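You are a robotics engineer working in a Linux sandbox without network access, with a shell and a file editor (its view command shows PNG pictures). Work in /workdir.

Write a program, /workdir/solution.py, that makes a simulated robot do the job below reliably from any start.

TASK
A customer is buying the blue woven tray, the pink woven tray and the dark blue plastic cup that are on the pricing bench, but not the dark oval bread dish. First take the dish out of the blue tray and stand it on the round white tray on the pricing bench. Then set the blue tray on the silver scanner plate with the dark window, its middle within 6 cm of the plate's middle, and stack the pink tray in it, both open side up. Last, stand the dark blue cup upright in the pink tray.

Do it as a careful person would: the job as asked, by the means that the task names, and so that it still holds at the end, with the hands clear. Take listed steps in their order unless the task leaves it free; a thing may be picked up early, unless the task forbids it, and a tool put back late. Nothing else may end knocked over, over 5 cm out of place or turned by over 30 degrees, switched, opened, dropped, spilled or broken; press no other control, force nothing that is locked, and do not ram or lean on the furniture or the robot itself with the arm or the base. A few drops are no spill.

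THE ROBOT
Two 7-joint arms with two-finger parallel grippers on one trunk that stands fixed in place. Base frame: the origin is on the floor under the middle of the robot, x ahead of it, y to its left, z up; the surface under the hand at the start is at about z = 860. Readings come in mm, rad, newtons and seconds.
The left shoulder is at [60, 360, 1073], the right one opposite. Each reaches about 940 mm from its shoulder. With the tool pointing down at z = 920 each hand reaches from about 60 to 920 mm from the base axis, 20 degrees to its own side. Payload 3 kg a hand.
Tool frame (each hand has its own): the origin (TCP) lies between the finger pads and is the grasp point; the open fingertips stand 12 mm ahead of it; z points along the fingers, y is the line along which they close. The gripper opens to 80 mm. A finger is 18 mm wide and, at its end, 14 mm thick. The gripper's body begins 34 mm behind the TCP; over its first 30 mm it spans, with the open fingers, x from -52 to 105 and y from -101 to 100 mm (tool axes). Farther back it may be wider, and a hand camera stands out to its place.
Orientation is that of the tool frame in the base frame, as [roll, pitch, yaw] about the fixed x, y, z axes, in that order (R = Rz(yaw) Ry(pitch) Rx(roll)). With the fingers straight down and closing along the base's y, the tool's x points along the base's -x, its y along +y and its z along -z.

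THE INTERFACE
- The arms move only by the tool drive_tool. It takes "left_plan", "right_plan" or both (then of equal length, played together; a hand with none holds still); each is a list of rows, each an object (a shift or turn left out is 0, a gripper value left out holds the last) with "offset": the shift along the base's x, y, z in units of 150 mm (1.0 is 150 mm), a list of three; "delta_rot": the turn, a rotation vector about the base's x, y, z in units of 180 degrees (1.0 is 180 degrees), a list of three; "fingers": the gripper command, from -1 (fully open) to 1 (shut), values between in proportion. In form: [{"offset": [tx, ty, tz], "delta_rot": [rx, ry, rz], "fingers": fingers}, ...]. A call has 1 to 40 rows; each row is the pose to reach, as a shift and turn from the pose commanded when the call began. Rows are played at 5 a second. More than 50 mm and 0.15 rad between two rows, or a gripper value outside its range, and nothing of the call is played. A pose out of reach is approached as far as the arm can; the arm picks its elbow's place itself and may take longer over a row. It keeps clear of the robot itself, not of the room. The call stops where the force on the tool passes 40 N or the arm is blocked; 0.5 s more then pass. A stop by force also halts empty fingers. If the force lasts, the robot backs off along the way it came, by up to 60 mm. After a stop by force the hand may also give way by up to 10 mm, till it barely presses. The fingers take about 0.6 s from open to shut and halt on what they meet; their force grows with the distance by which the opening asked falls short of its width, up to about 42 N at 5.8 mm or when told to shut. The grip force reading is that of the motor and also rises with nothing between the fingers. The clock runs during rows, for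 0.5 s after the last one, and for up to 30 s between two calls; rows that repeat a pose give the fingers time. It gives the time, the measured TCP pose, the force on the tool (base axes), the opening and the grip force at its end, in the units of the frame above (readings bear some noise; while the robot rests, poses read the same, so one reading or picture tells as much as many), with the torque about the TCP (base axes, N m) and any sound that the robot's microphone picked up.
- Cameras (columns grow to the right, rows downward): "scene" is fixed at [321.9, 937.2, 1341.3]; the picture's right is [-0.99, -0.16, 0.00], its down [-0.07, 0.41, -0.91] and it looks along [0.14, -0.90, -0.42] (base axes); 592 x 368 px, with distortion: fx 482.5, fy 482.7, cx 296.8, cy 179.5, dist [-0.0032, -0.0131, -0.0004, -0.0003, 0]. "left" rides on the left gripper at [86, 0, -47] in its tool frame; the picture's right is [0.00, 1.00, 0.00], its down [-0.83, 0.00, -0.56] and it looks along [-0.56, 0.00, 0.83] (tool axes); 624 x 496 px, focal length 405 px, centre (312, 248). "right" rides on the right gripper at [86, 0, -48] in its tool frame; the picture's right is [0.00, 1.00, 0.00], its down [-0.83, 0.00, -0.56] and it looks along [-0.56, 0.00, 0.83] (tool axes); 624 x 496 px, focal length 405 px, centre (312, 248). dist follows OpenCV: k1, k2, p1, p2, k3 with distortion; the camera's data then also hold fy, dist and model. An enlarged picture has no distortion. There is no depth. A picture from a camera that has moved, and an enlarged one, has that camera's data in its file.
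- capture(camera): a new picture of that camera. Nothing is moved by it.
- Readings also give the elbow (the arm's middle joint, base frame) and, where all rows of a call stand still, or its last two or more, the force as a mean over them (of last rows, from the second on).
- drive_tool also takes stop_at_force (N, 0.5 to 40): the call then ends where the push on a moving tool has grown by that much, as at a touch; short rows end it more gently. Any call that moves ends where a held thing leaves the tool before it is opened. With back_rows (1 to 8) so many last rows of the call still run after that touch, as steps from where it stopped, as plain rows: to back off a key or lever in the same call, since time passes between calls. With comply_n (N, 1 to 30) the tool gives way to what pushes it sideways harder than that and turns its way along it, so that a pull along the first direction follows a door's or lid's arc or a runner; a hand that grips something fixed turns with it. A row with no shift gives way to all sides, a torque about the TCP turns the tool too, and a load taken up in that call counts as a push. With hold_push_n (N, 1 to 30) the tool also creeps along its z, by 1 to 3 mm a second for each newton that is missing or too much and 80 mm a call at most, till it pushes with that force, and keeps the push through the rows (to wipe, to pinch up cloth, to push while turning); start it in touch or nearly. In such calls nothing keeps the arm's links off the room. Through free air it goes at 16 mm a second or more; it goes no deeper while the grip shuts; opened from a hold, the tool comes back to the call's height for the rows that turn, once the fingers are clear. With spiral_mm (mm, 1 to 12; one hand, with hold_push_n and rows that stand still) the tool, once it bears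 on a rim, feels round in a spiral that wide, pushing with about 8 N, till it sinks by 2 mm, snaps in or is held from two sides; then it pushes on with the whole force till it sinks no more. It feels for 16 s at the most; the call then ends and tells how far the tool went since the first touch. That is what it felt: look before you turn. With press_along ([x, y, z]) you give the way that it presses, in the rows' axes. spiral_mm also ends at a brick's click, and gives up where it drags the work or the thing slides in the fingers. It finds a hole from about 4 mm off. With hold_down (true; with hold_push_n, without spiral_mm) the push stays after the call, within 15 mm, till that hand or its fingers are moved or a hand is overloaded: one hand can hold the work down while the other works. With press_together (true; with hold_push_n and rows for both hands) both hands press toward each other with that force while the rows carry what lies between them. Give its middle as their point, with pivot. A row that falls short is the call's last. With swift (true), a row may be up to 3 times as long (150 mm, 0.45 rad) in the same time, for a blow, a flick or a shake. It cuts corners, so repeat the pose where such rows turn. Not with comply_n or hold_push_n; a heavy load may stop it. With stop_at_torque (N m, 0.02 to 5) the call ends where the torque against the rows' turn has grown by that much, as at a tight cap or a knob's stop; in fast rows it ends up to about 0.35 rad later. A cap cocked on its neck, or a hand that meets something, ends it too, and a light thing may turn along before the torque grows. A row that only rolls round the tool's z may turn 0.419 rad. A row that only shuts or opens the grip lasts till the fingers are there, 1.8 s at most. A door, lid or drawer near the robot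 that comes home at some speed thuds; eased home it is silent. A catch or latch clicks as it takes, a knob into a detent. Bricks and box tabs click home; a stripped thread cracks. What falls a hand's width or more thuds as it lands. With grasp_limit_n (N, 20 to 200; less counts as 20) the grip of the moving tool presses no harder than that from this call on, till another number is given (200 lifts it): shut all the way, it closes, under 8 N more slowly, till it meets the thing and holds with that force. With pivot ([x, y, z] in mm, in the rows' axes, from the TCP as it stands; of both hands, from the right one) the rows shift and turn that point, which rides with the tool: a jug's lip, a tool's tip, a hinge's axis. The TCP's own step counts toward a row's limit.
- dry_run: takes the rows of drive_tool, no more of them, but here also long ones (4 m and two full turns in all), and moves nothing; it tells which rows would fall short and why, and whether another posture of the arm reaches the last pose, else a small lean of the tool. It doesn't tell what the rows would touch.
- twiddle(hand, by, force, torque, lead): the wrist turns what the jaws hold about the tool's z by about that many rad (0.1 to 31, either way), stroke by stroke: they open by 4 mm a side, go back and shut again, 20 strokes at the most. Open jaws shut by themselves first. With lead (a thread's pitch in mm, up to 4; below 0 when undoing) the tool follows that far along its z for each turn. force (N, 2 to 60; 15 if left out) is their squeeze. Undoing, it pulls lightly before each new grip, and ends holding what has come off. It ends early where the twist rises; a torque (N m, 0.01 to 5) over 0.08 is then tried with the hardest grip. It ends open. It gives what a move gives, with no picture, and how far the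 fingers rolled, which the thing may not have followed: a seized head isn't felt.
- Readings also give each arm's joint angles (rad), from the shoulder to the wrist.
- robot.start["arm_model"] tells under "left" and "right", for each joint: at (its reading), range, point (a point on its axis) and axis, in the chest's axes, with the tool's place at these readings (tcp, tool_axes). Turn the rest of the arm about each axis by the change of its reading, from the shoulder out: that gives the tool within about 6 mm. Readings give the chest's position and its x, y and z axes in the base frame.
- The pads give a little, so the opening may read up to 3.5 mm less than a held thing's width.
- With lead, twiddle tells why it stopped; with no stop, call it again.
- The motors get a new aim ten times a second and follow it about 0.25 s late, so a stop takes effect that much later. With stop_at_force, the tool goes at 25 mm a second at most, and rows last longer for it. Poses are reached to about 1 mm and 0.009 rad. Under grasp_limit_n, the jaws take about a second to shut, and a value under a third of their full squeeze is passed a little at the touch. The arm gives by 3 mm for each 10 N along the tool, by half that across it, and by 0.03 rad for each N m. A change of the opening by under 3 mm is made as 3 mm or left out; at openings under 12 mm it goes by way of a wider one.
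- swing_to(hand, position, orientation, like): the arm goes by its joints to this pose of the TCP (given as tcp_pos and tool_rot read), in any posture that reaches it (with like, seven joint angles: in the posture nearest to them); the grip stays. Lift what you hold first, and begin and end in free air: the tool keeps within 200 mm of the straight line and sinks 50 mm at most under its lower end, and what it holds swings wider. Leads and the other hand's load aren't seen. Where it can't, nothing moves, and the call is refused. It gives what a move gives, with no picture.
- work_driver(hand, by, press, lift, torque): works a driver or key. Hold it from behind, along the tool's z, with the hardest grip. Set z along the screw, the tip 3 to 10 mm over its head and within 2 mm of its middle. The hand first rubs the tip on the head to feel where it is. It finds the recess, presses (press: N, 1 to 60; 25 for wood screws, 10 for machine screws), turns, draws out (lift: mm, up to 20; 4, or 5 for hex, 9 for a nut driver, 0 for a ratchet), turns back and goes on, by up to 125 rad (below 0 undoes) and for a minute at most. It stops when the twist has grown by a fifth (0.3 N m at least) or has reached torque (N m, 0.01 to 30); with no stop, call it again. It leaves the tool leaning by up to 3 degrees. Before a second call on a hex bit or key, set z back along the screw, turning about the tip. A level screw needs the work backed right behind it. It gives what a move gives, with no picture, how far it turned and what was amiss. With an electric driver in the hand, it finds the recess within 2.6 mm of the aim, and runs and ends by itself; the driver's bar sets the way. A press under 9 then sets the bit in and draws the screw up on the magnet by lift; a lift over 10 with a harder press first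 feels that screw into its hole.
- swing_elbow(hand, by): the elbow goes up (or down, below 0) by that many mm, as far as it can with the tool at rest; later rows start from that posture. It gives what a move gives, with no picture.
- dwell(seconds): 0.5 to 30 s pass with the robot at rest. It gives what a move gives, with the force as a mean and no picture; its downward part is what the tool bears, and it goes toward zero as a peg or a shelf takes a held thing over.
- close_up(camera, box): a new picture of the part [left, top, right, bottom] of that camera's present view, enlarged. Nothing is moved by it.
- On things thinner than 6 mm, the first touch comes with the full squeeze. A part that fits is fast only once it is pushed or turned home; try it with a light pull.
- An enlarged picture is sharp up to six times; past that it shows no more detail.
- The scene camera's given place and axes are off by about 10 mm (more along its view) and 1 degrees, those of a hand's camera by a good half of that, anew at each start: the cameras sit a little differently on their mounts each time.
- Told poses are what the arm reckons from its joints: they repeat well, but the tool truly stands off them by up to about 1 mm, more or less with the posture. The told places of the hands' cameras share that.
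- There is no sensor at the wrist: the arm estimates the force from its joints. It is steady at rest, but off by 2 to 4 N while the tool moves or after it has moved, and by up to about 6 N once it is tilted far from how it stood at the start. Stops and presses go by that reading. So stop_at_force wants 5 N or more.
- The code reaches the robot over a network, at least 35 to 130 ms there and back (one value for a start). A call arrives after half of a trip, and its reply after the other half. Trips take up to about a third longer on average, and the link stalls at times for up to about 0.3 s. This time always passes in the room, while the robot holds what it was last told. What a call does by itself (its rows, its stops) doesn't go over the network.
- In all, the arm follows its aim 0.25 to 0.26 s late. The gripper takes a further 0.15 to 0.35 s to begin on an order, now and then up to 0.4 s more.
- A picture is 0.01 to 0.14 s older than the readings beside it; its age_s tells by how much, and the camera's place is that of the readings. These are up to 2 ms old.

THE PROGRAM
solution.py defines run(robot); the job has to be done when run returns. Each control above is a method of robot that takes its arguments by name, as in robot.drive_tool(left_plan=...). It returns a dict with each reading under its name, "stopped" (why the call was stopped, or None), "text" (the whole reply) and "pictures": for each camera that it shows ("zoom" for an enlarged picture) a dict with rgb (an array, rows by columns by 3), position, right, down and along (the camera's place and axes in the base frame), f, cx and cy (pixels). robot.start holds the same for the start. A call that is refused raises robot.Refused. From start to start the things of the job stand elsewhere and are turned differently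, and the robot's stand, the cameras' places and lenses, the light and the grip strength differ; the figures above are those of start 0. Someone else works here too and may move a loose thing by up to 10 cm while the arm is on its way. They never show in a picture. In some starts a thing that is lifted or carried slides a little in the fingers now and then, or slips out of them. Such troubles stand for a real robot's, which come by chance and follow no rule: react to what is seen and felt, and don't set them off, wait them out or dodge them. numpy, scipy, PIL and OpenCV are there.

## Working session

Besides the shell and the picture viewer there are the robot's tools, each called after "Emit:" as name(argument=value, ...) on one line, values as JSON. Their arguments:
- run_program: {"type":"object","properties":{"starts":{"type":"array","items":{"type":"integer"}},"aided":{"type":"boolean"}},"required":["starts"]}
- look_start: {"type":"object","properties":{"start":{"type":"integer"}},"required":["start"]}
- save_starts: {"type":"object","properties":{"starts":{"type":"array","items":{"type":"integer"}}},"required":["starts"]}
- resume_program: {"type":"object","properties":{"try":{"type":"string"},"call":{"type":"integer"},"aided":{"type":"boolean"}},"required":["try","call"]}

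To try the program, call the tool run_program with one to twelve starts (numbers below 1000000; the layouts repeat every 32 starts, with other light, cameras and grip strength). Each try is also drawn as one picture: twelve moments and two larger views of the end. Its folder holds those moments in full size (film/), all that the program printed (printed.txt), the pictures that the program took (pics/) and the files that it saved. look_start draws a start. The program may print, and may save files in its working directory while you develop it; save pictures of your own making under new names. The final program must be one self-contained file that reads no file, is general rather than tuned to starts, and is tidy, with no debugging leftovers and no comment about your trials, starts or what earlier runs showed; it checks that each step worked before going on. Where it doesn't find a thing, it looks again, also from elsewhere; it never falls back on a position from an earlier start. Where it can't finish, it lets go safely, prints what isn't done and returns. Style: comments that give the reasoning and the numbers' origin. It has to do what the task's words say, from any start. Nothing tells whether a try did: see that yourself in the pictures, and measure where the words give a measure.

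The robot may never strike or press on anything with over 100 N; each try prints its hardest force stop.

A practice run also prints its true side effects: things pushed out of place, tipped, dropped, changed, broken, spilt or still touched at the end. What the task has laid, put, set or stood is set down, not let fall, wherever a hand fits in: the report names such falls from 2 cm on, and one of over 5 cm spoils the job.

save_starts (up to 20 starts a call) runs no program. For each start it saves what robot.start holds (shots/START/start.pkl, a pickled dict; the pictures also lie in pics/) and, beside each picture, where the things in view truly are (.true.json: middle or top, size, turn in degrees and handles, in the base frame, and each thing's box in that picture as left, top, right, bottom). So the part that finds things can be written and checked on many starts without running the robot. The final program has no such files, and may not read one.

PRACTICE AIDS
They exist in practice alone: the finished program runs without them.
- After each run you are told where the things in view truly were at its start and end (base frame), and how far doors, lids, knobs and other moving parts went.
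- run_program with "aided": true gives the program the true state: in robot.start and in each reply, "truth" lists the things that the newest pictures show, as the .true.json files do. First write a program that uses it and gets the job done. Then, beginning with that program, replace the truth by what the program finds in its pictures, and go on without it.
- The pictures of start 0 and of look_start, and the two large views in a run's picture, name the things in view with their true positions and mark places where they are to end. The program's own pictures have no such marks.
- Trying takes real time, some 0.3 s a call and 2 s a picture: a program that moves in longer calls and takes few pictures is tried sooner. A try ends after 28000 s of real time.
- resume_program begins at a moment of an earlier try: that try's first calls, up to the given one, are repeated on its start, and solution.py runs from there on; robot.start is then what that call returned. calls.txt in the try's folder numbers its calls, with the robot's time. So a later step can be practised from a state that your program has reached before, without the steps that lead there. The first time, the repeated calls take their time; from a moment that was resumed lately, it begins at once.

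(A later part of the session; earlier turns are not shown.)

Emit:
run_program(starts=[312,310,314,6,23,16,305,318], aided=true)

```text
start 312: the program ran to its end; ended at 262 s after 160 calls; force stops 0; side effects: none; picture: runs/042_start312/film.png
truly, at the start (base frame, mm): bread dish middle [600.0, -410.0, 898.0], turned 0.0 degrees; round tray middle [506.0, -112.0, 876.0], turned 10.0 degrees; woven tray middle [600.0, -410.0, 891.0], turned -90.0 degrees; scanner plate top [760.0, -100.0, 862.0], turned -90.0 degrees; woven tray middle [717.0, 355.0, 891.0], turned 57.0 degrees; plastic cup middle [401.0, 103.0, 910.0], turned 98.0 degrees; new tray top [717.0, 355.0, 864.0], turned 57.0 degrees; promotion sticker middle [642.0, -595.0, 861.0], turned -94.0 degrees; backing card middle [640.0, -630.0, 860.0], turned -94.0 degrees; promotion sticker middle [638.0, -665.0, 861.0], turned -94.0 degrees
truly, at the end (base frame, mm): bread dish middle [484.0, -110.0, 897.0], turned 90.0 degrees; round tray middle [506.0, -112.0, 876.0], turned 10.0 degrees; woven tray middle [778.0, -99.0, 894.0], turned 180.0 degrees; scanner plate top [760.0, -100.0, 862.0], turned -90.0 degrees; woven tray middle [778.0, -99.0, 899.0], turned 0.0 degrees; plastic cup middle [776.0, -98.0, 922.0], turned 99.0 degrees; new tray top [777.0, -99.0, 872.0], turned 0.0 degrees
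truly, parts that move: barcode scanner trigger turns from 0 (shut) to 12 (open) degrees: -0 at the start, -0 to -0 on the way, -0 at the end; price checker switch turns from -12 (shut) to 12 (open) degrees: 12 at the start, 12 to 12 on the way, 12 at the end; print key slides from 0 (shut) to 3 (open) mm: -0 at the start, -0 to -0 on the way, -0 at the end; printer lid turns from 0 (shut) to 95 (open) degrees: -0 at the start, -0 to -0 on the way, -0 at the end; clear key slides from 0 (shut) to 3 (open) mm: -0 at the start, -0 to -0 on the way, -0 at the end; top label chest drawer slides from 0 (shut) to 655 (open) mm: 0 at the start, 0 to 0 on the way, 0 at the end; second label chest drawer slides from 0 (shut) to 655 (open) mm: 0 at the start, 0 to 0 on the way, 0 at the end
Setback: the blue tray slipped out of the fingers.
FORCED HANG blue 35 39 16 5.1
FORCED HANG pink 33 36 14 5.1
All done.

start 310: the program ran to its end; ended at 399 s after 198 calls; force stops 0; side effects: none; picture: runs/042_start310/film.png
truly, at the start (base frame, mm): bread dish middle [500.0, -460.0, 898.0], turned 0.0 degrees; round tray middle [388.0, -93.0, 876.0], turned 177.0 degrees; woven tray middle [500.0, -460.0, 891.0], turned -90.0 degrees; scanner plate top [660.0, -150.0, 862.0], turned -90.0 degrees; woven tray middle [567.0, 373.0, 891.0], turned -84.0 degrees; plastic cup middle [426.0, 148.0, 910.0], turned 124.0 degrees; barcode scanner trigger middle [906.0, 25.0, 985.0], turned to -0.0 degrees (shut 0.0, open 12.0); barcode scanner middle [940.0, 25.0, 956.0], turned -90.0 degrees; lid middle [955.0, 200.0, 1027.0], turned -80.0 degrees; glass storage jar middle [955.0, 200.0, 942.0], turned -80.0 degrees; print key middle [813.0, -478.0, 949.0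], slid to -0.0 (shut 0.0, open 3.0); top label chest drawer middle [544.0, 367.0, 741.0], slid to 0.0 (shut 0.0, open 655.0)
truly, at the end (base frame, mm): bread dish middle [346.0, -103.0, 897.0], turned 90.0 degrees; round tray middle [366.0, -99.0, 876.0], turned 171.0 degrees; woven tray middle [674.0, -207.0, 893.0], turned 40.0 degrees; scanner plate top [660.0, -150.0, 862.0], turned -90.0 degrees; woven tray middle [567.0, 373.0, 891.0], turned -84.0 degrees; plastic cup middle [426.0, 148.0, 910.0], turned 124.0 degrees; new tray top [567.0, 373.0, 864.0], turned -84.0 degrees
truly, parts that move: barcode scanner trigger turns from 0 (shut) to 12 (open) degrees: -0 at the start, -0 to -0 on the way, -0 at the end; print key slides from 0 (shut) to 3 (open) mm: -0 at the start, -0 to -0 on the way, -0 at the end; top label chest drawer slides from 0 (shut) to 655 (open) mm: 0 at the start, 0 to 0 on the way, 0 at the end; price checker switch turns from -12 (shut) to 12 (open) degrees: 12 at the start, 12 to 12 on the way, 12 at the end; clear key slides from 0 (shut) to 3 (open) mm: -0 at the start, -0 to -0 on the way, -0 at the end; printer lid turns from 0 (shut) to 95 (open) degrees: -0 at the start, -0 to -0 on the way, -0 at the end; left stock cupboard door turns from 0 (shut) to 108 (open) degrees: 0 at the start, 0 to 0 on the way, 0 at the end
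FORCED HANG blue 26 39 17 5.3
Setback: the blue tray slipped out of the fingers.
Setback: no clear grip on the blue tray is in reach.
Setback: no clear grip on the blue tray is in reach.
Setback: no clear grip on the blue tray is in reach.
Setback: no clear grip on the blue tray is in reach.
Setback: no clear grip on the blue tray is in reach.
Setback: no clear grip on the blue tray is in reach.
Setback: no clear grip on the blue tray is in reach.
Setback: no clear grip on the blue tray is in reach.
Setback: no clear grip on the blue tray is in reach.
Setback: no clear grip on the blue tray is in reach.
Not done: stand the bread dish on the round white tray.
Not done: set the blue tray on the scanner plate.
Not done: stack the pink tray in the blue one.
Not done: stand the cup in the pink tray.

start 314: the program ran to its end; ended at 333 s after 226 calls; force stops 0; side effects: none; picture: runs/042_start314/film.png
truly, at the start (base frame, mm): bread dish middle [600.0, -360.0, 898.0], turned 0.0 degrees; round tray middle [421.0, -20.0, 876.0], turned -172.0 degrees; woven tray middle [600.0, -360.0, 891.0], turned -90.0 degrees; scanner plate top [760.0, -50.0, 862.0], turned -90.0 degrees; woven tray middle [689.0, 495.0, 891.0], turned -20.0 degrees; plastic cup middle [396.0, 451.0, 910.0], turned 33.0 degrees; new tray top [689.0, 495.0, 864.0], turned -20.0 degrees; print key middle [913.0, -378.0, 949.0], slid to -0.0 (shut 0.0, open 3.0); top label chest drawer middle [644.0, 467.0, 741.0], slid to 0.0 (shut 0.0, open 655.0); ticket printer middle [965.0, -340.0, 902.0], turned -90.0 degrees
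truly, at the end (base frame, mm): bread dish middle [414.0, -19.0, 897.0], turned 90.0 degrees; round tray middle [421.0, -20.0, 876.0], turned -172.0 degrees; woven tray middle [748.0, -36.0, 894.0], turned 0.0 degrees; woven tray middle [748.0, -36.0, 898.0], turned 0.0 degrees; plastic cup middle [748.0, -36.0, 921.0], turned 33.0 degrees; new tray top [748.0, -36.0, 871.0], turned 0.0 degrees
truly, parts that move: print key slides from 0 (shut) to 3 (open) mm: -0 at the start, -0 to -0 on the way, -0 at the end; top label chest drawer slides from 0 (shut) to 655 (open) mm: 0 at the start, 0 to 0 on the way, 0 at the end; barcode scanner trigger turns from 0 (shut) to 12 (open) degrees: -0 at the start, -0 to -0 on the way, -0 at the end; price checker switch turns from -12 (shut) to 12 (open) degrees: 12 at the start, 12 to 12 on the way, 12 at the end; printer lid turns from 0 (shut) to 95 (open) degrees: -0 at the start, -0 to -0 on the way, -0 at the end; clear key slides from 0 (shut) to 3 (open) mm: -0 at the start, -0 to -0 on the way, -0 at the end; left stock cupboard door turns from 0 (shut) to 108 (open) degrees: 0 at the start, 0 to 0 on the way, 0 at the end; second label chest drawer slides from 0 (shut) to 655 (open) mm: 0 at the start, 0 to 0 on the way, 0 at the end
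FORCED HANG dish 7 31 11 2.2
FORCED HANG blue 20 37 17 4.8
FORCED HANG pink 2 32 17 4.8
All done.

start 6: the program ran to its end; ended at 512 s after 297 calls; force stops 0; side effects: none; picture: runs/042_start6/film.png
truly, at the start (base frame, mm): bread dish middle [550.0, -410.0, 898.0], turned 0.0 degrees; round tray middle [425.0, -107.0, 876.0], turned -12.0 degrees; woven tray middle [550.0, -410.0, 891.0], turned -90.0 degrees; scanner plate top [710.0, -100.0, 862.0], turned -90.0 degrees; woven tray middle [616.0, 252.0, 891.0], turned -72.0 degrees; plastic cup middle [313.0, 206.0, 910.0], turned -155.0 degrees; new tray top [616.0, 252.0, 864.0], turned -72.0 degrees; print key middle [863.0, -428.0, 949.0], slid to -0.0 (shut 0.0, open 3.0); ticket printer middle [915.0, -390.0, 902.0], turned -90.0 degrees; printer lid middle [966.0, -390.0, 958.0], turned to -0.0 degrees (shut 0.0, open 95.0); barcode scanner trigger middle [956.0, 75.0, 985.0], turned to -0.0 degrees (shut 0.0, open 12.0); label roll middle [954.0, -390.0, 910.0], turned -90.0 degrees; delivery docket middle [750.0, -630.0, 860.0], turned -86.0 degrees; barcode scanner middle [990.0, 75.0, 956.0], turned -90.0 degrees
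truly, at the end (base frame, mm): bread dish middle [403.0, -106.0, 897.0], turned 90.0 degrees; round tray middle [425.0, -107.0, 876.0], turned -12.0 degrees; woven tray middle [812.0, -105.0, 893.0], turned 9.0 degrees; scanner plate top [710.0, -100.0, 862.0], turned -90.0 degrees; woven tray middle [611.0, 339.0, 892.0], turned -46.0 degrees; plastic cup middle [313.0, 206.0, 910.0], turned -155.0 degrees; new tray top [611.0, 339.0, 864.0], turned -46.0 degrees
truly, parts that move: print key slides from 0 (shut) to 3 (open) mm: -0 at the start, -0 to -0 on the way, -0 at the end; printer lid turns from 0 (shut) to 95 (open) degrees: -0 at the start, -0 to -0 on the way, -0 at the end; barcode scanner trigger turns from 0 (shut) to 12 (open) degrees: -0 at the start, -0 to -0 on the way, -0 at the end; price checker switch turns from -12 (shut) to 12 (open) degrees: 12 at the start, 12 to 12 on the way, 12 at the end; clear key slides from 0 (shut) to 3 (open) mm: -0 at the start, -0 to -0 on the way, -0 at the end
Setback: the blue tray slipped out of the fingers.
FORCED HANG blue 1 40 15 5.2
Setback: the dark blue cup is no longer where it was.
Setback: the dark blue cup is no longer where it was.
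Setback: the dark blue cup is no longer where it was.
Setback: the dark blue cup is no longer where it was.
Setback: the dark blue cup is no longer where it was.
Setback: the dark blue cup is no longer where it was.
Setback: the dark blue cup is no longer where it was.
FORCED HANG pink 18 37 17 5.2
Setback: no clear grip on the blue tray is in reach.
Setback: no clear grip on the blue tray is in reach.
Not done: set the blue tray on the scanner plate.
Not done: stack the pink tray in the blue one.
Not done: stand the cup in the pink tray.

start 23: the program ran to its end; ended at 321 s after 208 calls; force stops 0; side effects: none; picture: runs/042_start23/film.png
truly, at the start (base frame, mm): bread dish middle [550.0, -360.0, 898.0], turned 0.0 degrees; round tray middle [400.0, -50.0, 876.0], turned -90.0 degrees; woven tray middle [550.0, -360.0, 891.0], turned -90.0 degrees; scanner plate top [710.0, -50.0, 862.0], turned -90.0 degrees; woven tray middle [659.0, 325.0, 891.0], turned 77.0 degrees; plastic cup middle [334.0, 380.0, 910.0], turned -169.0 degrees; new tray top [659.0, 325.0, 864.0], turned 77.0 degrees; promotion sticker middle [592.0, -545.0, 861.0], turned -94.0 degrees; print key middle [863.0, -378.0, 949.0], slid to -0.0 (shut 0.0, open 3.0)
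truly, at the end (base frame, mm): bread dish middle [385.0, -48.0, 897.0], turned 90.0 degrees; round tray middle [400.0, -50.0, 876.0], turned -90.0 degrees; woven tray middle [715.0, -48.0, 894.0], turned -8.0 degrees; scanner plate top [710.0, -50.0, 862.0], turned -90.0 degrees; woven tray middle [716.0, -48.0, 899.0], turned 172.0 degrees; plastic cup middle [715.0, -49.0, 922.0], turned -164.0 degrees; new tray top [716.0, -48.0, 872.0], turned 172.0 degrees
truly, parts that move: print key slides from 0 (shut) to 3 (open) mm: -0 at the start, -0 to -0 on the way, -0 at the end; barcode scanner trigger turns from 0 (shut) to 12 (open) degrees: -0 at the start, -0 to -0 on the way, -0 at the end; price checker switch turns from -12 (shut) to 12 (open) degrees: 12 at the start, 12 to 12 on the way, 12 at the end; clear key slides from 0 (shut) to 3 (open) mm: -0 at the start, -0 to -0 on the way, -0 at the end; printer lid turns from 0 (shut) to 95 (open) degrees: -0 at the start, -0 to -0 on the way, -0 at the end
FORCED HANG blue 18 36 18 5.0
FORCED HANG pink 21 40 15 4.9
Setback: the dark blue cup is no longer where it was.
Setback: the dark blue cup slipped out of the fingers.
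All done.

start 16: the program ran to its end; ended at 234 s after 163 calls; force stops 0; side effects: none; picture: runs/042_start16/film.png
truly, at the start (base frame, mm): bread dish middle [550.0, -360.0, 898.0], turned 0.0 degrees; round tray middle [400.0, -50.0, 876.0], turned -90.0 degrees; woven tray middle [550.0, -360.0, 891.0], turned -90.0 degrees; scanner plate top [710.0, -50.0, 862.0], turned -90.0 degrees; woven tray middle [695.0, 464.0, 891.0], turned 23.0 degrees; plastic cup middle [361.0, 335.0, 910.0], turned 135.0 degrees; new tray top [695.0, 464.0, 864.0], turned 23.0 degrees; print key middle [863.0, -378.0, 949.0], slid to -0.0 (shut 0.0, open 3.0); promotion sticker middle [592.0, -545.0, 861.0], turned -94.0 degrees; backing card middle [590.0, -580.0, 860.0], turned -94.0 degrees; lid middle [1005.0, 300.0, 1027.0], turned -80.0 degrees
truly, at the end (base frame, mm): bread dish middle [383.0, -50.0, 897.0], turned 90.0 degrees; round tray middle [400.0, -50.0, 876.0], turned -90.0 degrees; woven tray middle [723.0, -49.0, 894.0], turned 0.0 degrees; scanner plate top [710.0, -50.0, 862.0], turned -90.0 degrees; woven tray middle [723.0, -49.0, 898.0], turned 0.0 degrees; plastic cup middle [725.0, -49.0, 921.0], turned 163.0 degrees; new tray top [723.0, -49.0, 871.0], turned 0.0 degrees
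truly, parts that move: print key slides from 0 (shut) to 3 (open) mm: -0 at the start, -0 to -0 on the way, -0 at the end; barcode scanner trigger turns from 0 (shut) to 12 (open) degrees: -0 at the start, -0 to -0 on the way, -0 at the end; price checker switch turns from -12 (shut) to 12 (open) degrees: 12 at the start, 12 to 12 on the way, 12 at the end; printer lid turns from 0 (shut) to 95 (open) degrees: -0 at the start, -0 to -0 on the way, -0 at the end; clear key slides from 0 (shut) to 3 (open) mm: -0 at the start, -0 to -0 on the way, -0 at the end
FORCED HANG blue 26 38 18 5.0
Setback: the pink tray slipped out of the fingers.
All done.

start 305: the program ran to its end; ended at 291 s after 199 calls; force stops 0; side effects: none; picture: runs/042_start305/film.png
truly, at the start (base frame, mm): bread dish middle [600.0, -360.0, 898.0], turned 0.0 degrees; round tray middle [440.0, 34.0, 876.0], turned 87.0 degrees; woven tray middle [600.0, -360.0, 891.0], turned -90.0 degrees; scanner plate top [760.0, -50.0, 862.0], turned -90.0 degrees; woven tray middle [709.0, 428.0, 891.0], turned 158.0 degrees; plastic cup middle [443.0, 375.0, 910.0], turned 81.0 degrees; new tray top [709.0, 428.0, 864.0], turned 158.0 degrees; top label chest drawer middle [644.0, 467.0, 741.0], slid to 0.0 (shut 0.0, open 655.0); print key middle [913.0, -378.0, 949.0], slid to -0.0 (shut 0.0, open 3.0); barcode scanner trigger middle [1007.0, 125.0, 985.0], turned to -0.0 degrees (shut 0.0, open 12.0)
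truly, at the end (base frame, mm): bread dish middle [431.0, 35.0, 897.0], turned 90.0 degrees; round tray middle [440.0, 34.0, 876.0], turned 87.0 degrees; woven tray middle [772.0, -71.0, 894.0], turned -170.0 degrees; scanner plate top [760.0, -50.0, 862.0], turned -90.0 degrees; woven tray middle [772.0, -71.0, 898.0], turned -170.0 degrees; plastic cup middle [764.0, -26.0, 921.0], turned 89.0 degrees; new tray top [773.0, -71.0, 871.0], turned -170.0 degrees
truly, parts that move: top label chest drawer slides from 0 (shut) to 655 (open) mm: 0 at the start, 0 to 0 on the way, 0 at the end; print key slides from 0 (shut) to 3 (open) mm: -0 at the start, -0 to -0 on the way, -0 at the end; barcode scanner trigger turns from 0 (shut) to 12 (open) degrees: -0 at the start, -0 to -0 on the way, -0 at the end; printer lid turns from 0 (shut) to 95 (open) degrees: -0 at the start, -0 to -0 on the way, -0 at the end; clear key slides from 0 (shut) to 3 (open) mm: -0 at the start, -0 to -0 on the way, -0 at the end; price checker switch turns from -12 (shut) to 12 (open) degrees: 12 at the start, 12 to 12 on the way, 12 at the end; second label chest drawer slides from 0 (shut) to 655 (open) mm: 0 at the start, 0 to 0 on the way, 0 at the end; third label chest drawer slides from 0 (shut) to 655 (open) mm: 0 at the start, 0 to 0 on the way, 0 at the end
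FORCED HANG blue 4 35 20 5.0
FORCED HANG pink 7 33 17 5.0
All done.

start 318: the program ran to its end; ended at 247 s after 155 calls; force stops 0; side effects: none; picture: runs/042_start318/film.png
truly, at the start (base frame, mm): bread dish middle [550.0, -460.0, 898.0], turned 0.0 degrees; round tray middle [357.0, -131.0, 876.0], turned 5.0 degrees; woven tray middle [550.0, -460.0, 891.0], turned -90.0 degrees; scanner plate top [710.0, -150.0, 862.0], turned -90.0 degrees; woven tray middle [592.0, 329.0, 891.0], turned -32.0 degrees; plastic cup middle [281.0, 122.0, 910.0], turned -92.0 degrees; new tray top [592.0, 329.0, 864.0], turned -32.0 degrees
truly, at the end (base frame, mm): bread dish middle [355.0, -131.0, 897.0], turned 90.0 degrees; round tray middle [357.0, -131.0, 876.0], turned 4.0 degrees; woven tray middle [705.0, -151.0, 894.0], turned -1.0 degrees; scanner plate top [710.0, -150.0, 862.0], turned -90.0 degrees; woven tray middle [705.0, -151.0, 898.0], turned -1.0 degrees; plastic cup middle [704.0, -147.0, 921.0], turned -94.0 degrees; new tray top [705.0, -151.0, 871.0], turned -1.0 degrees
truly, parts that move: barcode scanner trigger turns from 0 (shut) to 12 (open) degrees: -0 at the start, -0 to -0 on the way, -0 at the end; price checker switch turns from -12 (shut) to 12 (open) degrees: 12 at the start, 12 to 12 on the way, 12 at the end; clear key slides from 0 (shut) to 3 (open) mm: -0 at the start, -0 to -0 on the way, -0 at the end; print key slides from 0 (shut) to 3 (open) mm: -0 at the start, -0 to -0 on the way, -0 at the end; printer lid turns from 0 (shut) to 95 (open) degrees: -0 at the start, -0 to -0 on the way, -0 at the end
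FORCED HANG blue 16 39 15 5.2
FORCED HANG pink 29 33 19 5.2
Setback: the dark blue cup is no longer where it was.
All done.
```

```bash
cd /workdir; grep -n "" runs/042_start310/out.txt | cut -c1-215 | sed -n '/PLAN blue/,$p' | grep -v "true $" | head -90
```

```text
38:PLAN blue right c1.8 pick (500.3 -331.2 908.5 y180.0 t154.0) goal (690.3 -149.5 862.0 y90.1 t0.0) put (562.3 -149.6 908.5 y-89.9 t159.0) 
39:  #51 t82.1 r n9 [500.0, -292.9, 1119.4] F [-0.4, -0.4, 0.1] op 80.0 0.1 
40:  #52 t84.3 r n5 [499.9, -292.8, 986.6] F [-1.3, -0.7, 0.8] op 44.0 0.0 
41: see#54 round 388,-92,860 y0 t0 [0.69 1.00] | blue 501,-459,860 y-0 t0 [0.35 1.00] | dish 365,-93,863 y90 t0 [0.95 0.91]
43:  #55 t86.8 r n3 [500.7, -307.2, 956.2] F [-1.2, 0.3, 0.3] op 44.0 0.2 
44: see#57 round 388,-92,860 y0 t0 [0.70 1.00] | dish 365,-93,863 y90 t0 [0.95 0.90]
46:  #58 t89.5 r n3 [501.1, -323.7, 923.3] F [-1.2, 1.7, 1.3] op 44.0 0.1 
47:  #59 t91.2 r n3 [501.1, -323.7, 923.2] F [-1.2, 1.6, 1.3] op 5.1 23.0 
48:  #60 t92.6 r n4 [501.0, -323.0, 953.7] F [-2.4, 1.1, -0.2] op 5.0 23.4 
49:  #61 t96.7 r n10 [476.9, -294.2, 1092.9] F [-0.8, 0.9, -0.8] op 5.3 22.7 
50:  #62 t98.4 r n5 [448.5, -248.2, 1093.4] F [-1.9, -1.0, -2.4] op 5.3 23.1 
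51:  #63 t100.1 r n5 [425.9, -210.6, 1119.5] F [0.1, -0.3, -3.3] op 5.3 23.1 
52:  #64 t101.8 r n5 [413.6, -179.3, 1124.3] F [-1.6, 0.0, -2.8] op 5.3 22.8 
53:  #65 t103.4 r n5 [412.0, -157.1, 1126.3] F [-0.8, 1.6, -2.4] op 5.3 23.0 
54:  #66 t105.1 r n5 [423.4, -143.6, 1126.2] F [0.6, -0.6, -3.6] op 5.3 23.2 
55:  #67 t106.5 r n4 [439.7, -138.4, 1126.9] F [-1.4, 0.3, -1.2] op 5.3 22.9 
56:  #68 t108.8 r n8 [454.7, -138.1, 1016.0] F [-1.9, 0.5, -2.8] op 5.3 22.7 
57:PRINT FORCED HANG blue 26 39 17 5.3
58: grip blue d [ -1.7   0.4 -11.8] [23.9  0.1  0. ] centre [ 555.1 -183.8  935.6] y66.4 t24.1 sup 1.00
59: see#70 round 388,-92,860 y0 t0 [0.42 1.00] | dish 366,-92,863 y90 t0 [0.53 0.80]
60:    true tray 558,-186,848 y66 t24
61:  #71 t116.6 r n6 [477.4, -133.4, 1044.6] F [-0.9, 0.0, -2.0] op 5.3 23.3 
62:  #72 t118.3 r n5 [515.3, -141.4, 1044.6] F [-0.8, -1.9, -1.5] op 5.3 23.0 
63:  #73 t119.9 r n5 [560.0, -146.0, 1045.0] F [-2.8, -1.0, -3.1] op 5.9 22.9 
64:  #74 t121.0 r n2 [571.6, -148.3, 1044.8] F [-2.3, -0.8, -2.5] op 5.9 22.9 
65: grip blue d [ 1.2 -0.2 -1.4] [ 7.8 -0.2  0. ] centre [ 670.4 -149.4  949. ] y89.7 t31.8 sup 1.00
66: see#76 round 387,-92,860 y0 t0 [0.66 1.00] | dish 365,-93,863 y90 t0 [0.95 0.86]
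67:    true tray 674,-151,846 y89 t32
68:  #77 t129.0 r n3 [571.0, -149.0, 1051.2] F [-1.3, -1.0, -2.9] op 5.9 22.9 
69: final goal (705.3 -149.5 862.0 y90.1 t0.0) put (570.8 -149.1 919.9 y-89.9 t154.0)
70:  #78 t131.0 r n13 [570.5, -149.5, 1013.5] F [-0.6, 0.7, -0.4] op 0.0 15.8 stopped in row 4 (right hand): the held thing left the tool; the commanded pose is now the measured one
71:  #79 t132.6 r n3 [570.6, -149.4, 1013.3] F [-0.6, 0.5, -0.4] op 44.4 0.0 
72:  #80 t134.1 r n4 [539.6, -150.3, 1076.8] F [-1.5, 0.0, -1.2] op 44.4 0.1 
73:  #81 t135.1 r n2 [540.1, -149.3, 1120.5] F [-0.9, 0.3, -0.8] op 44.4 0.0 
74:PRINT Setback: the blue tray slipped out of the fingers.
75: see#84 round 366,-98,860 y0 t0 [0.71 1.00] | blue 674,-206,862 y130 t0 [0.84 1.00] | pink 567,374,860 y6 t0 [0.90 1.00] | dish 358,-93,863 y88 t0 [1.00 0.82] | cup 427,149,860 y-0 t0 [1.00 1.00]
76:    true dish 357,-93,863 y88 t0 | round 366,-99,860 y171 t0 | tray 674,-207,862 y130 t0
77:PRINT Setback: no clear grip on the blue tray is in reach.
78: see#87 round 366,-98,860 y0 t0 [0.71 1.00] | blue 675,-208,862 y130 t0 [0.84 0.94] | pink 567,373,860 y6 t0 [0.90 1.00] | dish 357,-93,863 y88 t0 [1.00 0.82] | cup 427,148,860 y-0 t0 [1.00 1.00]
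80:PRINT Setback: no clear grip on the blue tray is in reach.
81: see#90 round 366,-98,860 y0 t0 [0.70 1.00] | blue 674,-206,862 y130 t0 [0.84 1.00] | pink 567,373,860 y6 t0 [0.90 1.00] | dish 357,-93,863 y88 t0 [1.00 0.82] | cup 427,148,860 y-0 t0 [1.00 1.00]
83:PLAN dish left c0.6 pick (297.5 -91.1 922.0 y88.3 t150.0) goal (345.6 -98.0 863.0 y90.1 t0.0) put (285.6 -98.1 920.0 y90.1 t150.0) 
84:  #92 t174.2 l n15 [261.7, -90.4, 1119.0] F [-1.9, -0.9, -0.2] op 80.0 0.0 
85:  #93 t176.2 l n5 [262.5, -89.7, 981.8] F [-0.9, -1.5, -0.5] op 44.0 0.0 
86: see#95 round 366,-99,860 y0 t0 [0.58 1.00] | blue 674,-207,862 y130 t0 [0.46 1.00] | pink 567,376,860 y6 t0 [0.32 1.00] | dish 358,-93,863 y88 t0 [0.82 0.72] | cup 426,150,860 y-0 t0 [1.00 1.00]
88:  #96 t179.5 l n3 [281.4, -90.5, 949.2] F [-2.1, -0.9, 1.7] op 44.0 0.0 
89: see#98 round 366,-99,860 y0 t0 [0.53 1.00] | blue 674,-207,862 y130 t0 [0.46 1.00] | pink 567,376,860 y6 t0 [0.32 1.00] | dish 358,-94,863 y88 t0 [0.72 0.71] | cup 426,150,860 y-0 t0 [1.00 1.00]
91:  #99 t182.4 l n3 [298.0, -92.0, 921.3] F [-1.5, -2.4, 0.2] op 44.0 0.0 
92:  #100 t184.1 l n3 [298.0, -92.0, 921.5] F [-1.1, -2.7, 0.5] op 2.8 22.6 
93:  #101 t185.5 l n4 [297.6, -91.9, 951.4] F [-0.8, -1.4, -2.2] op 3.0 23.0 
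94: grip dish d [-2.9  1.1  0.6] [0.4 1.1 1.1] centre [356.5 -91.2 925.8] y88.5 t1.5 sup 0.86
95: see#103 round 366,-99,860 y0 t0 [0.53 1.00] | blue 674,-206,862 y130 t0 [0.46 1.00] | pink 567,377,860 y6 t0 [0.32 1.00] | cup 426,150,860 y-0 t0 [1.00 1.00]
96:    true dish 357,-93,893 y88 t0
97:  #104 t187.3 l n3 [286.6, -101.9, 963.6] F [-0.8, -1.5, -0.3] op 3.0 23.0 
98: final goal (345.3 -99.4 863.0 y90.1 t0.0) put (286.6 -102.3 920.0 y89.7 t150.4)
99:  #105 t190.0 l n6 [286.4, -103.1, 921.8] F [-2.0, -1.1, 6.0] op 2.8 23.0 
100:  #106 t192.5 l n3 [286.3, -103.2, 921.7] F [-1.5, -2.3, 2.0] op 44.1 0.0 
101:  #107 t193.9 l n4 [251.7, -103.4, 980.1] F [0.4, -2.2, -2.2] op 44.1 0.1 
102:  #108 t195.6 l n5 [251.6, -103.2, 1119.6] F [-0.4, -0.8, 0.7] op 44.1 0.0 
103: see#111 round 366,-98,860 y0 t0 [0.59 1.00] | blue 674,-206,862 y130 t0 [0.84 1.00] | pink 567,374,860 y6 t0 [0.91 1.00] | dish 346,-101,863 y90 t0 [1.00 0.76] | cup 427,149,860 y-0 t0 [1.00 0.97]
104:    true dish 346,-102,863 y90 t0
105:PRINT Setback: no clear grip on the blue tray is in reach.
106: see#114 round 366,-98,860 y0 t0 [0.59 1.00] | blue 674,-206,862 y130 t0 [0.84 1.00] | pink 567,373,860 y6 t0 [0.90 1.00] | dish 346,-101,863 y90 t0 [1.00 0.76] | cup 427,149,860 y-0 t0 [1.00 0.97]
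108:PRINT Setback: no clear grip on the blue tray is in reach.
109: see#117 round 366,-98,860 y0 t0 [0.59 1.00] | blue 674,-206,862 y130 t0 [0.84 1.00] | pink 567,373,860 y6 t0 [0.90 1.00] | dish 346,-101,863 y90 t0 [1.00 0.76] | cup 427,149,860 y-0 t0 [1.00 1.00]
111:PLAN dish left c0.8 pick (285.8 -100.5 922.0 y89.7 t150.0) goal (345.6 -98.1 863.0 y90.1 t0.0) put (285.6 -98.2 920.0 y90.1 t150.0) 
112:  #119 t231.4 l n15 [250.8, -100.4, 1119.2] F [-0.7, -1.7, 0.7] op 80.0 0.1 
113:  #120 t233.4 l n5 [250.6, -100.1, 982.2] F [-0.5, -1.2, -0.3] op 44.0 0.1 
114: see#122 round 366,-98,860 y0 t0 [0.54 0.95] | blue 674,-207,862 y130 t0 [0.47 0.99] | pink 567,376,860 y6 t0 [0.32 1.00] | dish 346,-102,863 y90 t0 [0.82 0.77] | cup 426,150,860 y-0 t0 [1.00 1.00]
116:  #123 t236.7 l n3 [269.6, -101.1, 948.7] F [0.0, -1.5, 0.9] op 44.0 0.1 
117: see#125 round 366,-99,860 y0 t0 [0.56 0.96] | blue 674,-207,862 y130 t0 [0.47 1.00] | pink 567,376,860 y6 t0 [0.32 1.00] | dish 345,-98,863 y90 t0 [0.72 0.82] | cup 426,150,860 y-0 t0 [1.00 1.00]
119:  #126 t239.1 l n3 [285.2, -97.5, 921.5] F [-1.2, -1.0, -0.2] op 44.0 0.1 
120:  #127 t241.2 l n3 [285.1, -97.5, 921.8] F [-1.1, -1.6, 0.8] op 2.8 22.7 
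121:  #128 t242.6 l n4 [284.7, -97.9, 951.4] F [-0.2, -1.6, -0.3] op 3.0 22.8 
122: grip dish d [0.1 0.8 0.5] [0.5 1.8 1. ] centre [344.  -98.7 926.2] y90.2 t2.1 sup 0.89
123: see#130 round 366,-99,860 y0 t0 [0.54 1.00] | blue 674,-207,862 y130 t0 [0.47 1.00] | pink 567,377,860 y6 t0 [0.32 1.00] | cup 426,150,860 y-0 t0 [1.00 1.00]
124:    true dish 344,-102,893 y90 t0
125:  #131 t244.4 l n3 [285.9, -98.9, 963.7] F [-1.3, -1.6, -1.5] op 3.0 23.6 
126: final goal (345.5 -99.2 863.0 y90.1 t0.0) put (286.4 -99.1 920.0 y90.1 t150.5)
127:  #132 t247.1 l n6 [285.9, -100.0, 922.1] F [-0.5, -0.2, 6.7] op 2.8 23.0 
128:  #133 t249.6 l n3 [285.6, -100.4, 922.3] F [-1.0, -2.4, 1.4] op 44.1 0.1 
129:  #134 t251.0 l n4 [251.8, -101.3, 980.6] F [0.0, -1.3, -1.4] op 44.1 0.0 
130:  #135 t252.7 l n5 [252.2, -100.8, 1119.6] F [-1.3, -1.7, -1.5] op 44.1 0.2 
131: see#138 round 366,-98,860 y0 t0 [0.59 1.00] | blue 674,-206,862 y130 t0 [0.84 1.00] | pink 567,374,860 y6 t0 [0.90 1.00] | dish 345,-103,863 y90 t0 [1.00 0.76] | cup 427,149,860 y-0 t0 [1.00 1.00]
132:    true dish 345,-104,863 y90 t0
133:PRINT Setback: no clear grip on the blue tray is in reach.
134: see#141 round 366,-98,860 y0 t0 [0.59 1.00] | blue 674,-206,862 y130 t0 [0.84 1.00] | pink 568,374,860 y6 t0 [0.90 1.00] | dish 345,-104,863 y90 t0 [1.00 0.71] | cup 427,148,860 y-0 t0 [1.00 0.99]
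136:PRINT Setback: no clear grip on the blue tray is in reach.
137: see#144 round 366,-98,860 y0 t0 [0.58 1.00] | blue 674,-206,862 y130 t0 [0.84 0.97] | pink 567,373,860 y6 t0 [0.90 1.00] | dish 345,-104,863 y90 t0 [1.00 0.71] | cup 427,148,860 y-0 t0 [1.00 1.00]
139:PLAN dish left c0.9 pick (285.5 -103.9 922.0 y90.2 t150.0) goal (345.6 -98.1 863.0 y90.1 t0.0) put (285.6 -98.2 920.0 y90.1 t150.0) 
```

View /workdir/runs/042_start310/film.png

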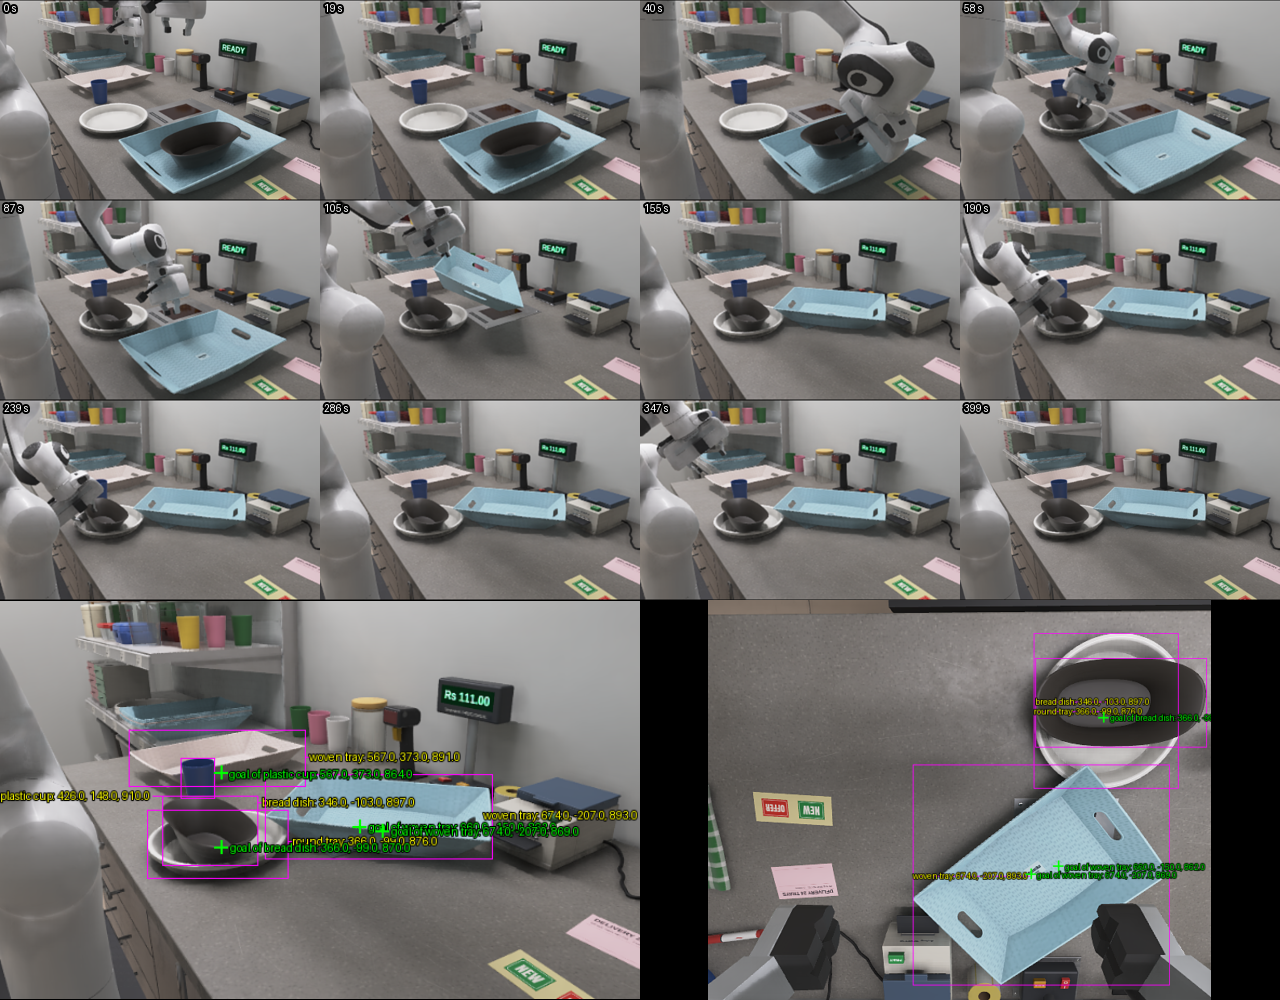

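```bash
cd /workdir; grep -n "" runs/042_start6/out.txt | cut -c1-200 | sed -n '/PLAN blue/,$p' | grep -v "true $" | grep -v "op 44\|op 80\|op 43\|op 79" | head -64
```

```text
38:PLAN blue right c2.6 pick (549.5 -538.1 908.5 y179.9 t154.0) goal (725.3 -100.4 862.0 y104.9 t0.0) put (601.7 -133.4 908.5 y104.9 t159.0) 
41: see#54 round 425,-107,860 y-0 t0 [0.74 1.00] | blue 550,-411,860 y180 t0 [0.55 0.92] | pink 616,252,860 y18 t0 [0.50 1.00] | dish 403,-107,863 y90 t0 [1.00 0.76]
44: see#57 round 425,-107,860 y-0 t0 [0.75 1.00] | blue 549,-411,860 y180 t0 [0.55 0.94] | pink 616,252,860 y18 t0 [0.50 1.00] | dish 403,-107,863 y90 t0 [1.00 0.76]
47:  #59 t87.6 r n3 [549.0, -544.4, 921.7] F [-0.6, -1.7, -0.9] op 5.2 20.9 
48:  #60 t88.9 r n4 [549.0, -544.3, 951.4] F [-0.9, -1.9, -1.3] op 0.0 16.3 stopped in row 4 (right hand): the held thing left the tool; the commanded pose is now the measured one
52:PRINT Setback: the blue tray slipped out of the fingers.
53: see#66 round 425,-107,860 y-0 t0 [0.70 1.00] | blue 550,-399,860 y180 t0 [0.96 1.00] | pink 617,252,860 y18 t0 [1.00 1.00] | dish 403,-105,863 y90 t0 [1.00 0.78] | cup 313,206,860 y-0 t0 [1.00 0.9
54:    true tray 550,-398,860 y0 t0
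55:PLAN blue right c3.3 pick (549.8 -270.9 908.5 y179.9 t159.0) goal (740.3 -100.4 862.0 y-83.1 t0.0) put (613.3 -115.9 908.5 y-83.1 t154.0) 
58: see#71 round 425,-106,860 y-0 t0 [0.75 1.00] | pink 616,252,860 y18 t0 [0.50 1.00] | dish 403,-107,863 y90 t0 [1.00 0.75]
61: see#74 round 425,-106,860 y-0 t0 [0.73 1.00] | pink 616,252,860 y18 t0 [0.50 1.00] | dish 403,-108,863 y90 t0 [1.00 0.81]
64:  #76 t117.0 r n3 [549.1, -265.8, 921.9] F [-1.1, -0.4, 0.6] op 5.8 20.8 
65:  #77 t118.5 r n4 [549.4, -264.5, 952.0] F [-1.6, -0.8, -1.9] op 5.1 21.3 
66:  #78 t122.5 r n8 [537.8, -259.1, 1093.1] F [-0.8, -0.7, -2.2] op 5.2 21.0 
67:  #79 t124.8 r n8 [515.4, -237.5, 983.8] F [-1.0, -1.9, -2.5] op 5.2 21.0 
68:PRINT FORCED HANG blue 1 40 15 5.2
69: grip blue d [ -1.5  -2.  -21.8] [15.3  2.  -1.6] centre [ 541.  -355.5  910.8] y-168.5 t15.5 sup 0.94
70: see#81 round 425,-106,860 y-0 t0 [0.65 1.00] | pink 616,252,860 y18 t0 [0.50 1.00] | dish 403,-107,863 y90 t0 [0.81 0.86]
71:    true tray 542,-356,851 y12 t16
72:  #82 t132.5 r n7 [518.9, -288.2, 1055.1] F [-0.3, -0.7, -3.5] op 5.7 21.7 
73:  #83 t134.1 r n5 [518.1, -356.4, 1054.5] F [-1.3, -1.1, -2.9] op 5.5 21.1 
74: grip blue d [1.6 1.5 2. ] [ 7.5 -1.1  1.9] centre [ 539.2 -465.6  969.2] y-167.5 t22.7 sup 0.84
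75: see#85 round 425,-107,860 y-0 t0 [0.74 1.00] | pink 616,252,860 y18 t0 [0.50 1.00] | dish 403,-107,863 y90 t0 [1.00 0.88]
76:    true tray 540,-468,878 y11 t24
77:  #86 t138.1 r n3 [516.6, -357.0, 1029.0] F [-1.6, -1.2, -3.4] op 5.4 20.9 
78: final goal (545.3 -489.5 860.0 y-167.9 t0.0) put (516.8 -357.1 924.5 y-168.1 t154.0)
79:  #87 t143.3 r n11 [516.5, -356.8, 924.2] F [-3.0, -0.4, -0.6] op 5.1 21.1 
83: see#93 round 425,-106,860 y-0 t0 [0.70 1.00] | blue 545,-489,860 y-168 t0 [0.90 1.00] | pink 617,252,860 y18 t0 [1.00 1.00] | dish 404,-105,863 y90 t0 [1.00 0.77] | cup 313,206,860 y-0 t0 [1.00 0.
84:    true tray 546,-490,860 y12 t0
85:PLAN blue right c2.0 pick (518.4 -364.1 908.5 y-168.0 t154.0) goal (740.3 -100.4 862.0 y-83.1 t0.0) put (613.3 -115.9 908.5 y-83.1 t154.0) 
88: see#98 round 425,-107,860 y-0 t0 [0.74 1.00] | pink 616,252,860 y18 t0 [0.50 1.00] | dish 403,-107,863 y90 t0 [1.00 0.89]
91: see#101 round 425,-107,860 y-0 t0 [0.74 1.00] | pink 616,252,860 y18 t0 [0.50 1.00] | dish 403,-107,863 y90 t0 [1.00 0.87]
94:  #103 t171.8 r n3 [517.9, -364.4, 908.7] F [-1.6, -0.8, -1.0] op 1.8 20.8 
95:  #104 t173.2 r n4 [517.7, -364.2, 938.3] F [-2.1, -0.5, -3.2] op 1.8 20.5 
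96: grip blue d [-0.2 -1.1 -0. ] [ 1.   0.3 -0.2] centre [ 543.8 -488.2  917.6] y-168.1 t1.1 sup 1.00
97: see#106 round 425,-107,860 y-0 t0 [0.74 1.00] | pink 616,252,860 y18 t0 [0.50 1.00] | dish 403,-107,863 y90 t0 [1.00 0.88]
98:    true tray 544,-488,884 y12 t1
99:  #107 t177.6 r n6 [491.1, -324.5, 983.1] F [-1.6, -0.7, -3.1] op 1.8 21.4 
100:  #108 t179.2 r n5 [460.2, -276.1, 983.6] F [-1.8, -0.6, -3.0] op 1.8 20.9 
101:  #109 t181.1 r n6 [436.1, -232.9, 1010.5] F [-0.9, -1.0, -2.5] op 1.8 21.4 
102:  #110 t182.7 r n5 [422.2, -196.4, 1018.8] F [-2.1, -1.3, -2.6] op 1.8 20.4 
103:  #111 t184.4 r n5 [421.3, -167.5, 1021.3] F [-0.6, -1.1, -2.9] op 1.8 21.4 
104:  #112 t186.1 r n5 [433.0, -145.9, 1022.0] F [-1.8, -2.4, -3.1] op 1.8 20.5 
105:  #113 t187.7 r n5 [458.3, -131.3, 1021.5] F [-0.9, -2.2, -2.2] op 1.8 21.7 
106:  #114 t189.3 r n5 [496.5, -122.7, 1021.8] F [-1.1, -0.5, -2.6] op 1.8 21.4 
107:  #115 t191.3 r n6 [544.5, -118.4, 1051.2] F [-1.2, -0.6, -2.7] op 1.8 20.7 
108:  #116 t193.0 r n5 [599.8, -116.7, 1036.6] F [-1.6, -0.4, -2.8] op 1.8 20.9 
109:  #117 t194.4 r n4 [613.5, -115.3, 983.3] F [-0.7, -2.2, -2.7] op 1.8 20.7 
110: grip blue d [ 0.9 -0.3  0.7] [ 0.4 -0.5  0.3] centre [738.9 -99.8 964.5] y-83.2 t0.6 sup 0.96
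111: see#119 round 424,-107,860 y-0 t0 [0.58 1.00] | pink 616,252,860 y18 t0 [0.50 1.00] | dish 403,-107,863 y90 t0 [0.76 0.88]
112:    true tray 740,-99,932 y97 t0
113:  #120 t198.4 r n5 [614.2, -116.3, 928.9] F [-1.3, -2.0, -3.3] op 1.8 21.1 
114: final goal (740.3 -100.4 862.0 y-83.1 t0.0) put (614.8 -116.4 908.5 y-83.0 t154.0)
115:  #121 t200.3 r n5 [614.6, -115.5, 910.6] F [-1.6, -2.5, 3.1] op 1.8 20.8 
119: see#127 round 425,-107,860 y-0 t0 [0.70 1.00] | blue 740,-100,862 y-83 t0 [0.76 1.00] | pink 617,252,860 y18 t0 [1.00 1.00] | dish 404,-105,863 y90 t0 [1.00 0.79] | cup 313,206,860 y-0 t0 [1.00 0
120:    true tray 741,-100,862 y97 t0
121:PLAN pink left c0.6 pick (577.0 373.1 908.5 y18.3 t154.0) goal (740.1 -100.0 867.0 y96.9 t0.0) put (613.0 -115.5 942.5 y96.9 t160.0) 
124: see#132 round 424,-107,860 y-0 t0 [0.75 0.99] | blue 739,-100,862 y-83 t0 [1.00 1.00] | pink 615,252,860 y18 t0 [0.47 0.95] | dish 403,-105,863 y90 t0 [1.00 0.80] | cup 324,152,895 y3 t40 [0.56 1
129:PRINT Setback: the dark blue cup is no longer where it was.
130: see#138 round 425,-107,860 y-0 t0 [0.71 1.00] | blue 740,-100,862 y-83 t0 [0.76 1.00] | pink 617,251,860 y18 t0 [1.00 1.00] | dish 403,-105,863 y90 t0 [1.00 0.78] | cup 313,206,860 y3 t0 [1.00 0.
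132:PLAN pink left c0.6 pick (576.8 373.0 908.5 y18.2 t154.0) goal (739.7 -100.0 867.0 y96.9 t0.0) put (612.6 -115.5 942.5 y96.9 t160.0) 
135: see#143 round 424,-107,860 y-0 t0 [0.76 0.99] | blue 739,-101,862 y-83 t0 [1.00 1.00] | pink 616,252,860 y18 t0 [0.48 0.93] | dish 403,-106,863 y90 t0 [1.00 0.79] | cup 324,151,894 y5 t41 [0.54 1
140:PRINT Setback: the dark blue cup is no longer where it was.
141: see#149 round 425,-107,860 y-0 t0 [0.71 1.00] | blue 740,-100,862 y-83 t0 [0.76 1.00] | pink 617,251,860 y18 t0 [1.00 1.00] | dish 404,-105,863 y90 t0 [1.00 0.79] | cup 314,206,860 y5 t0 [1.00 0.
```

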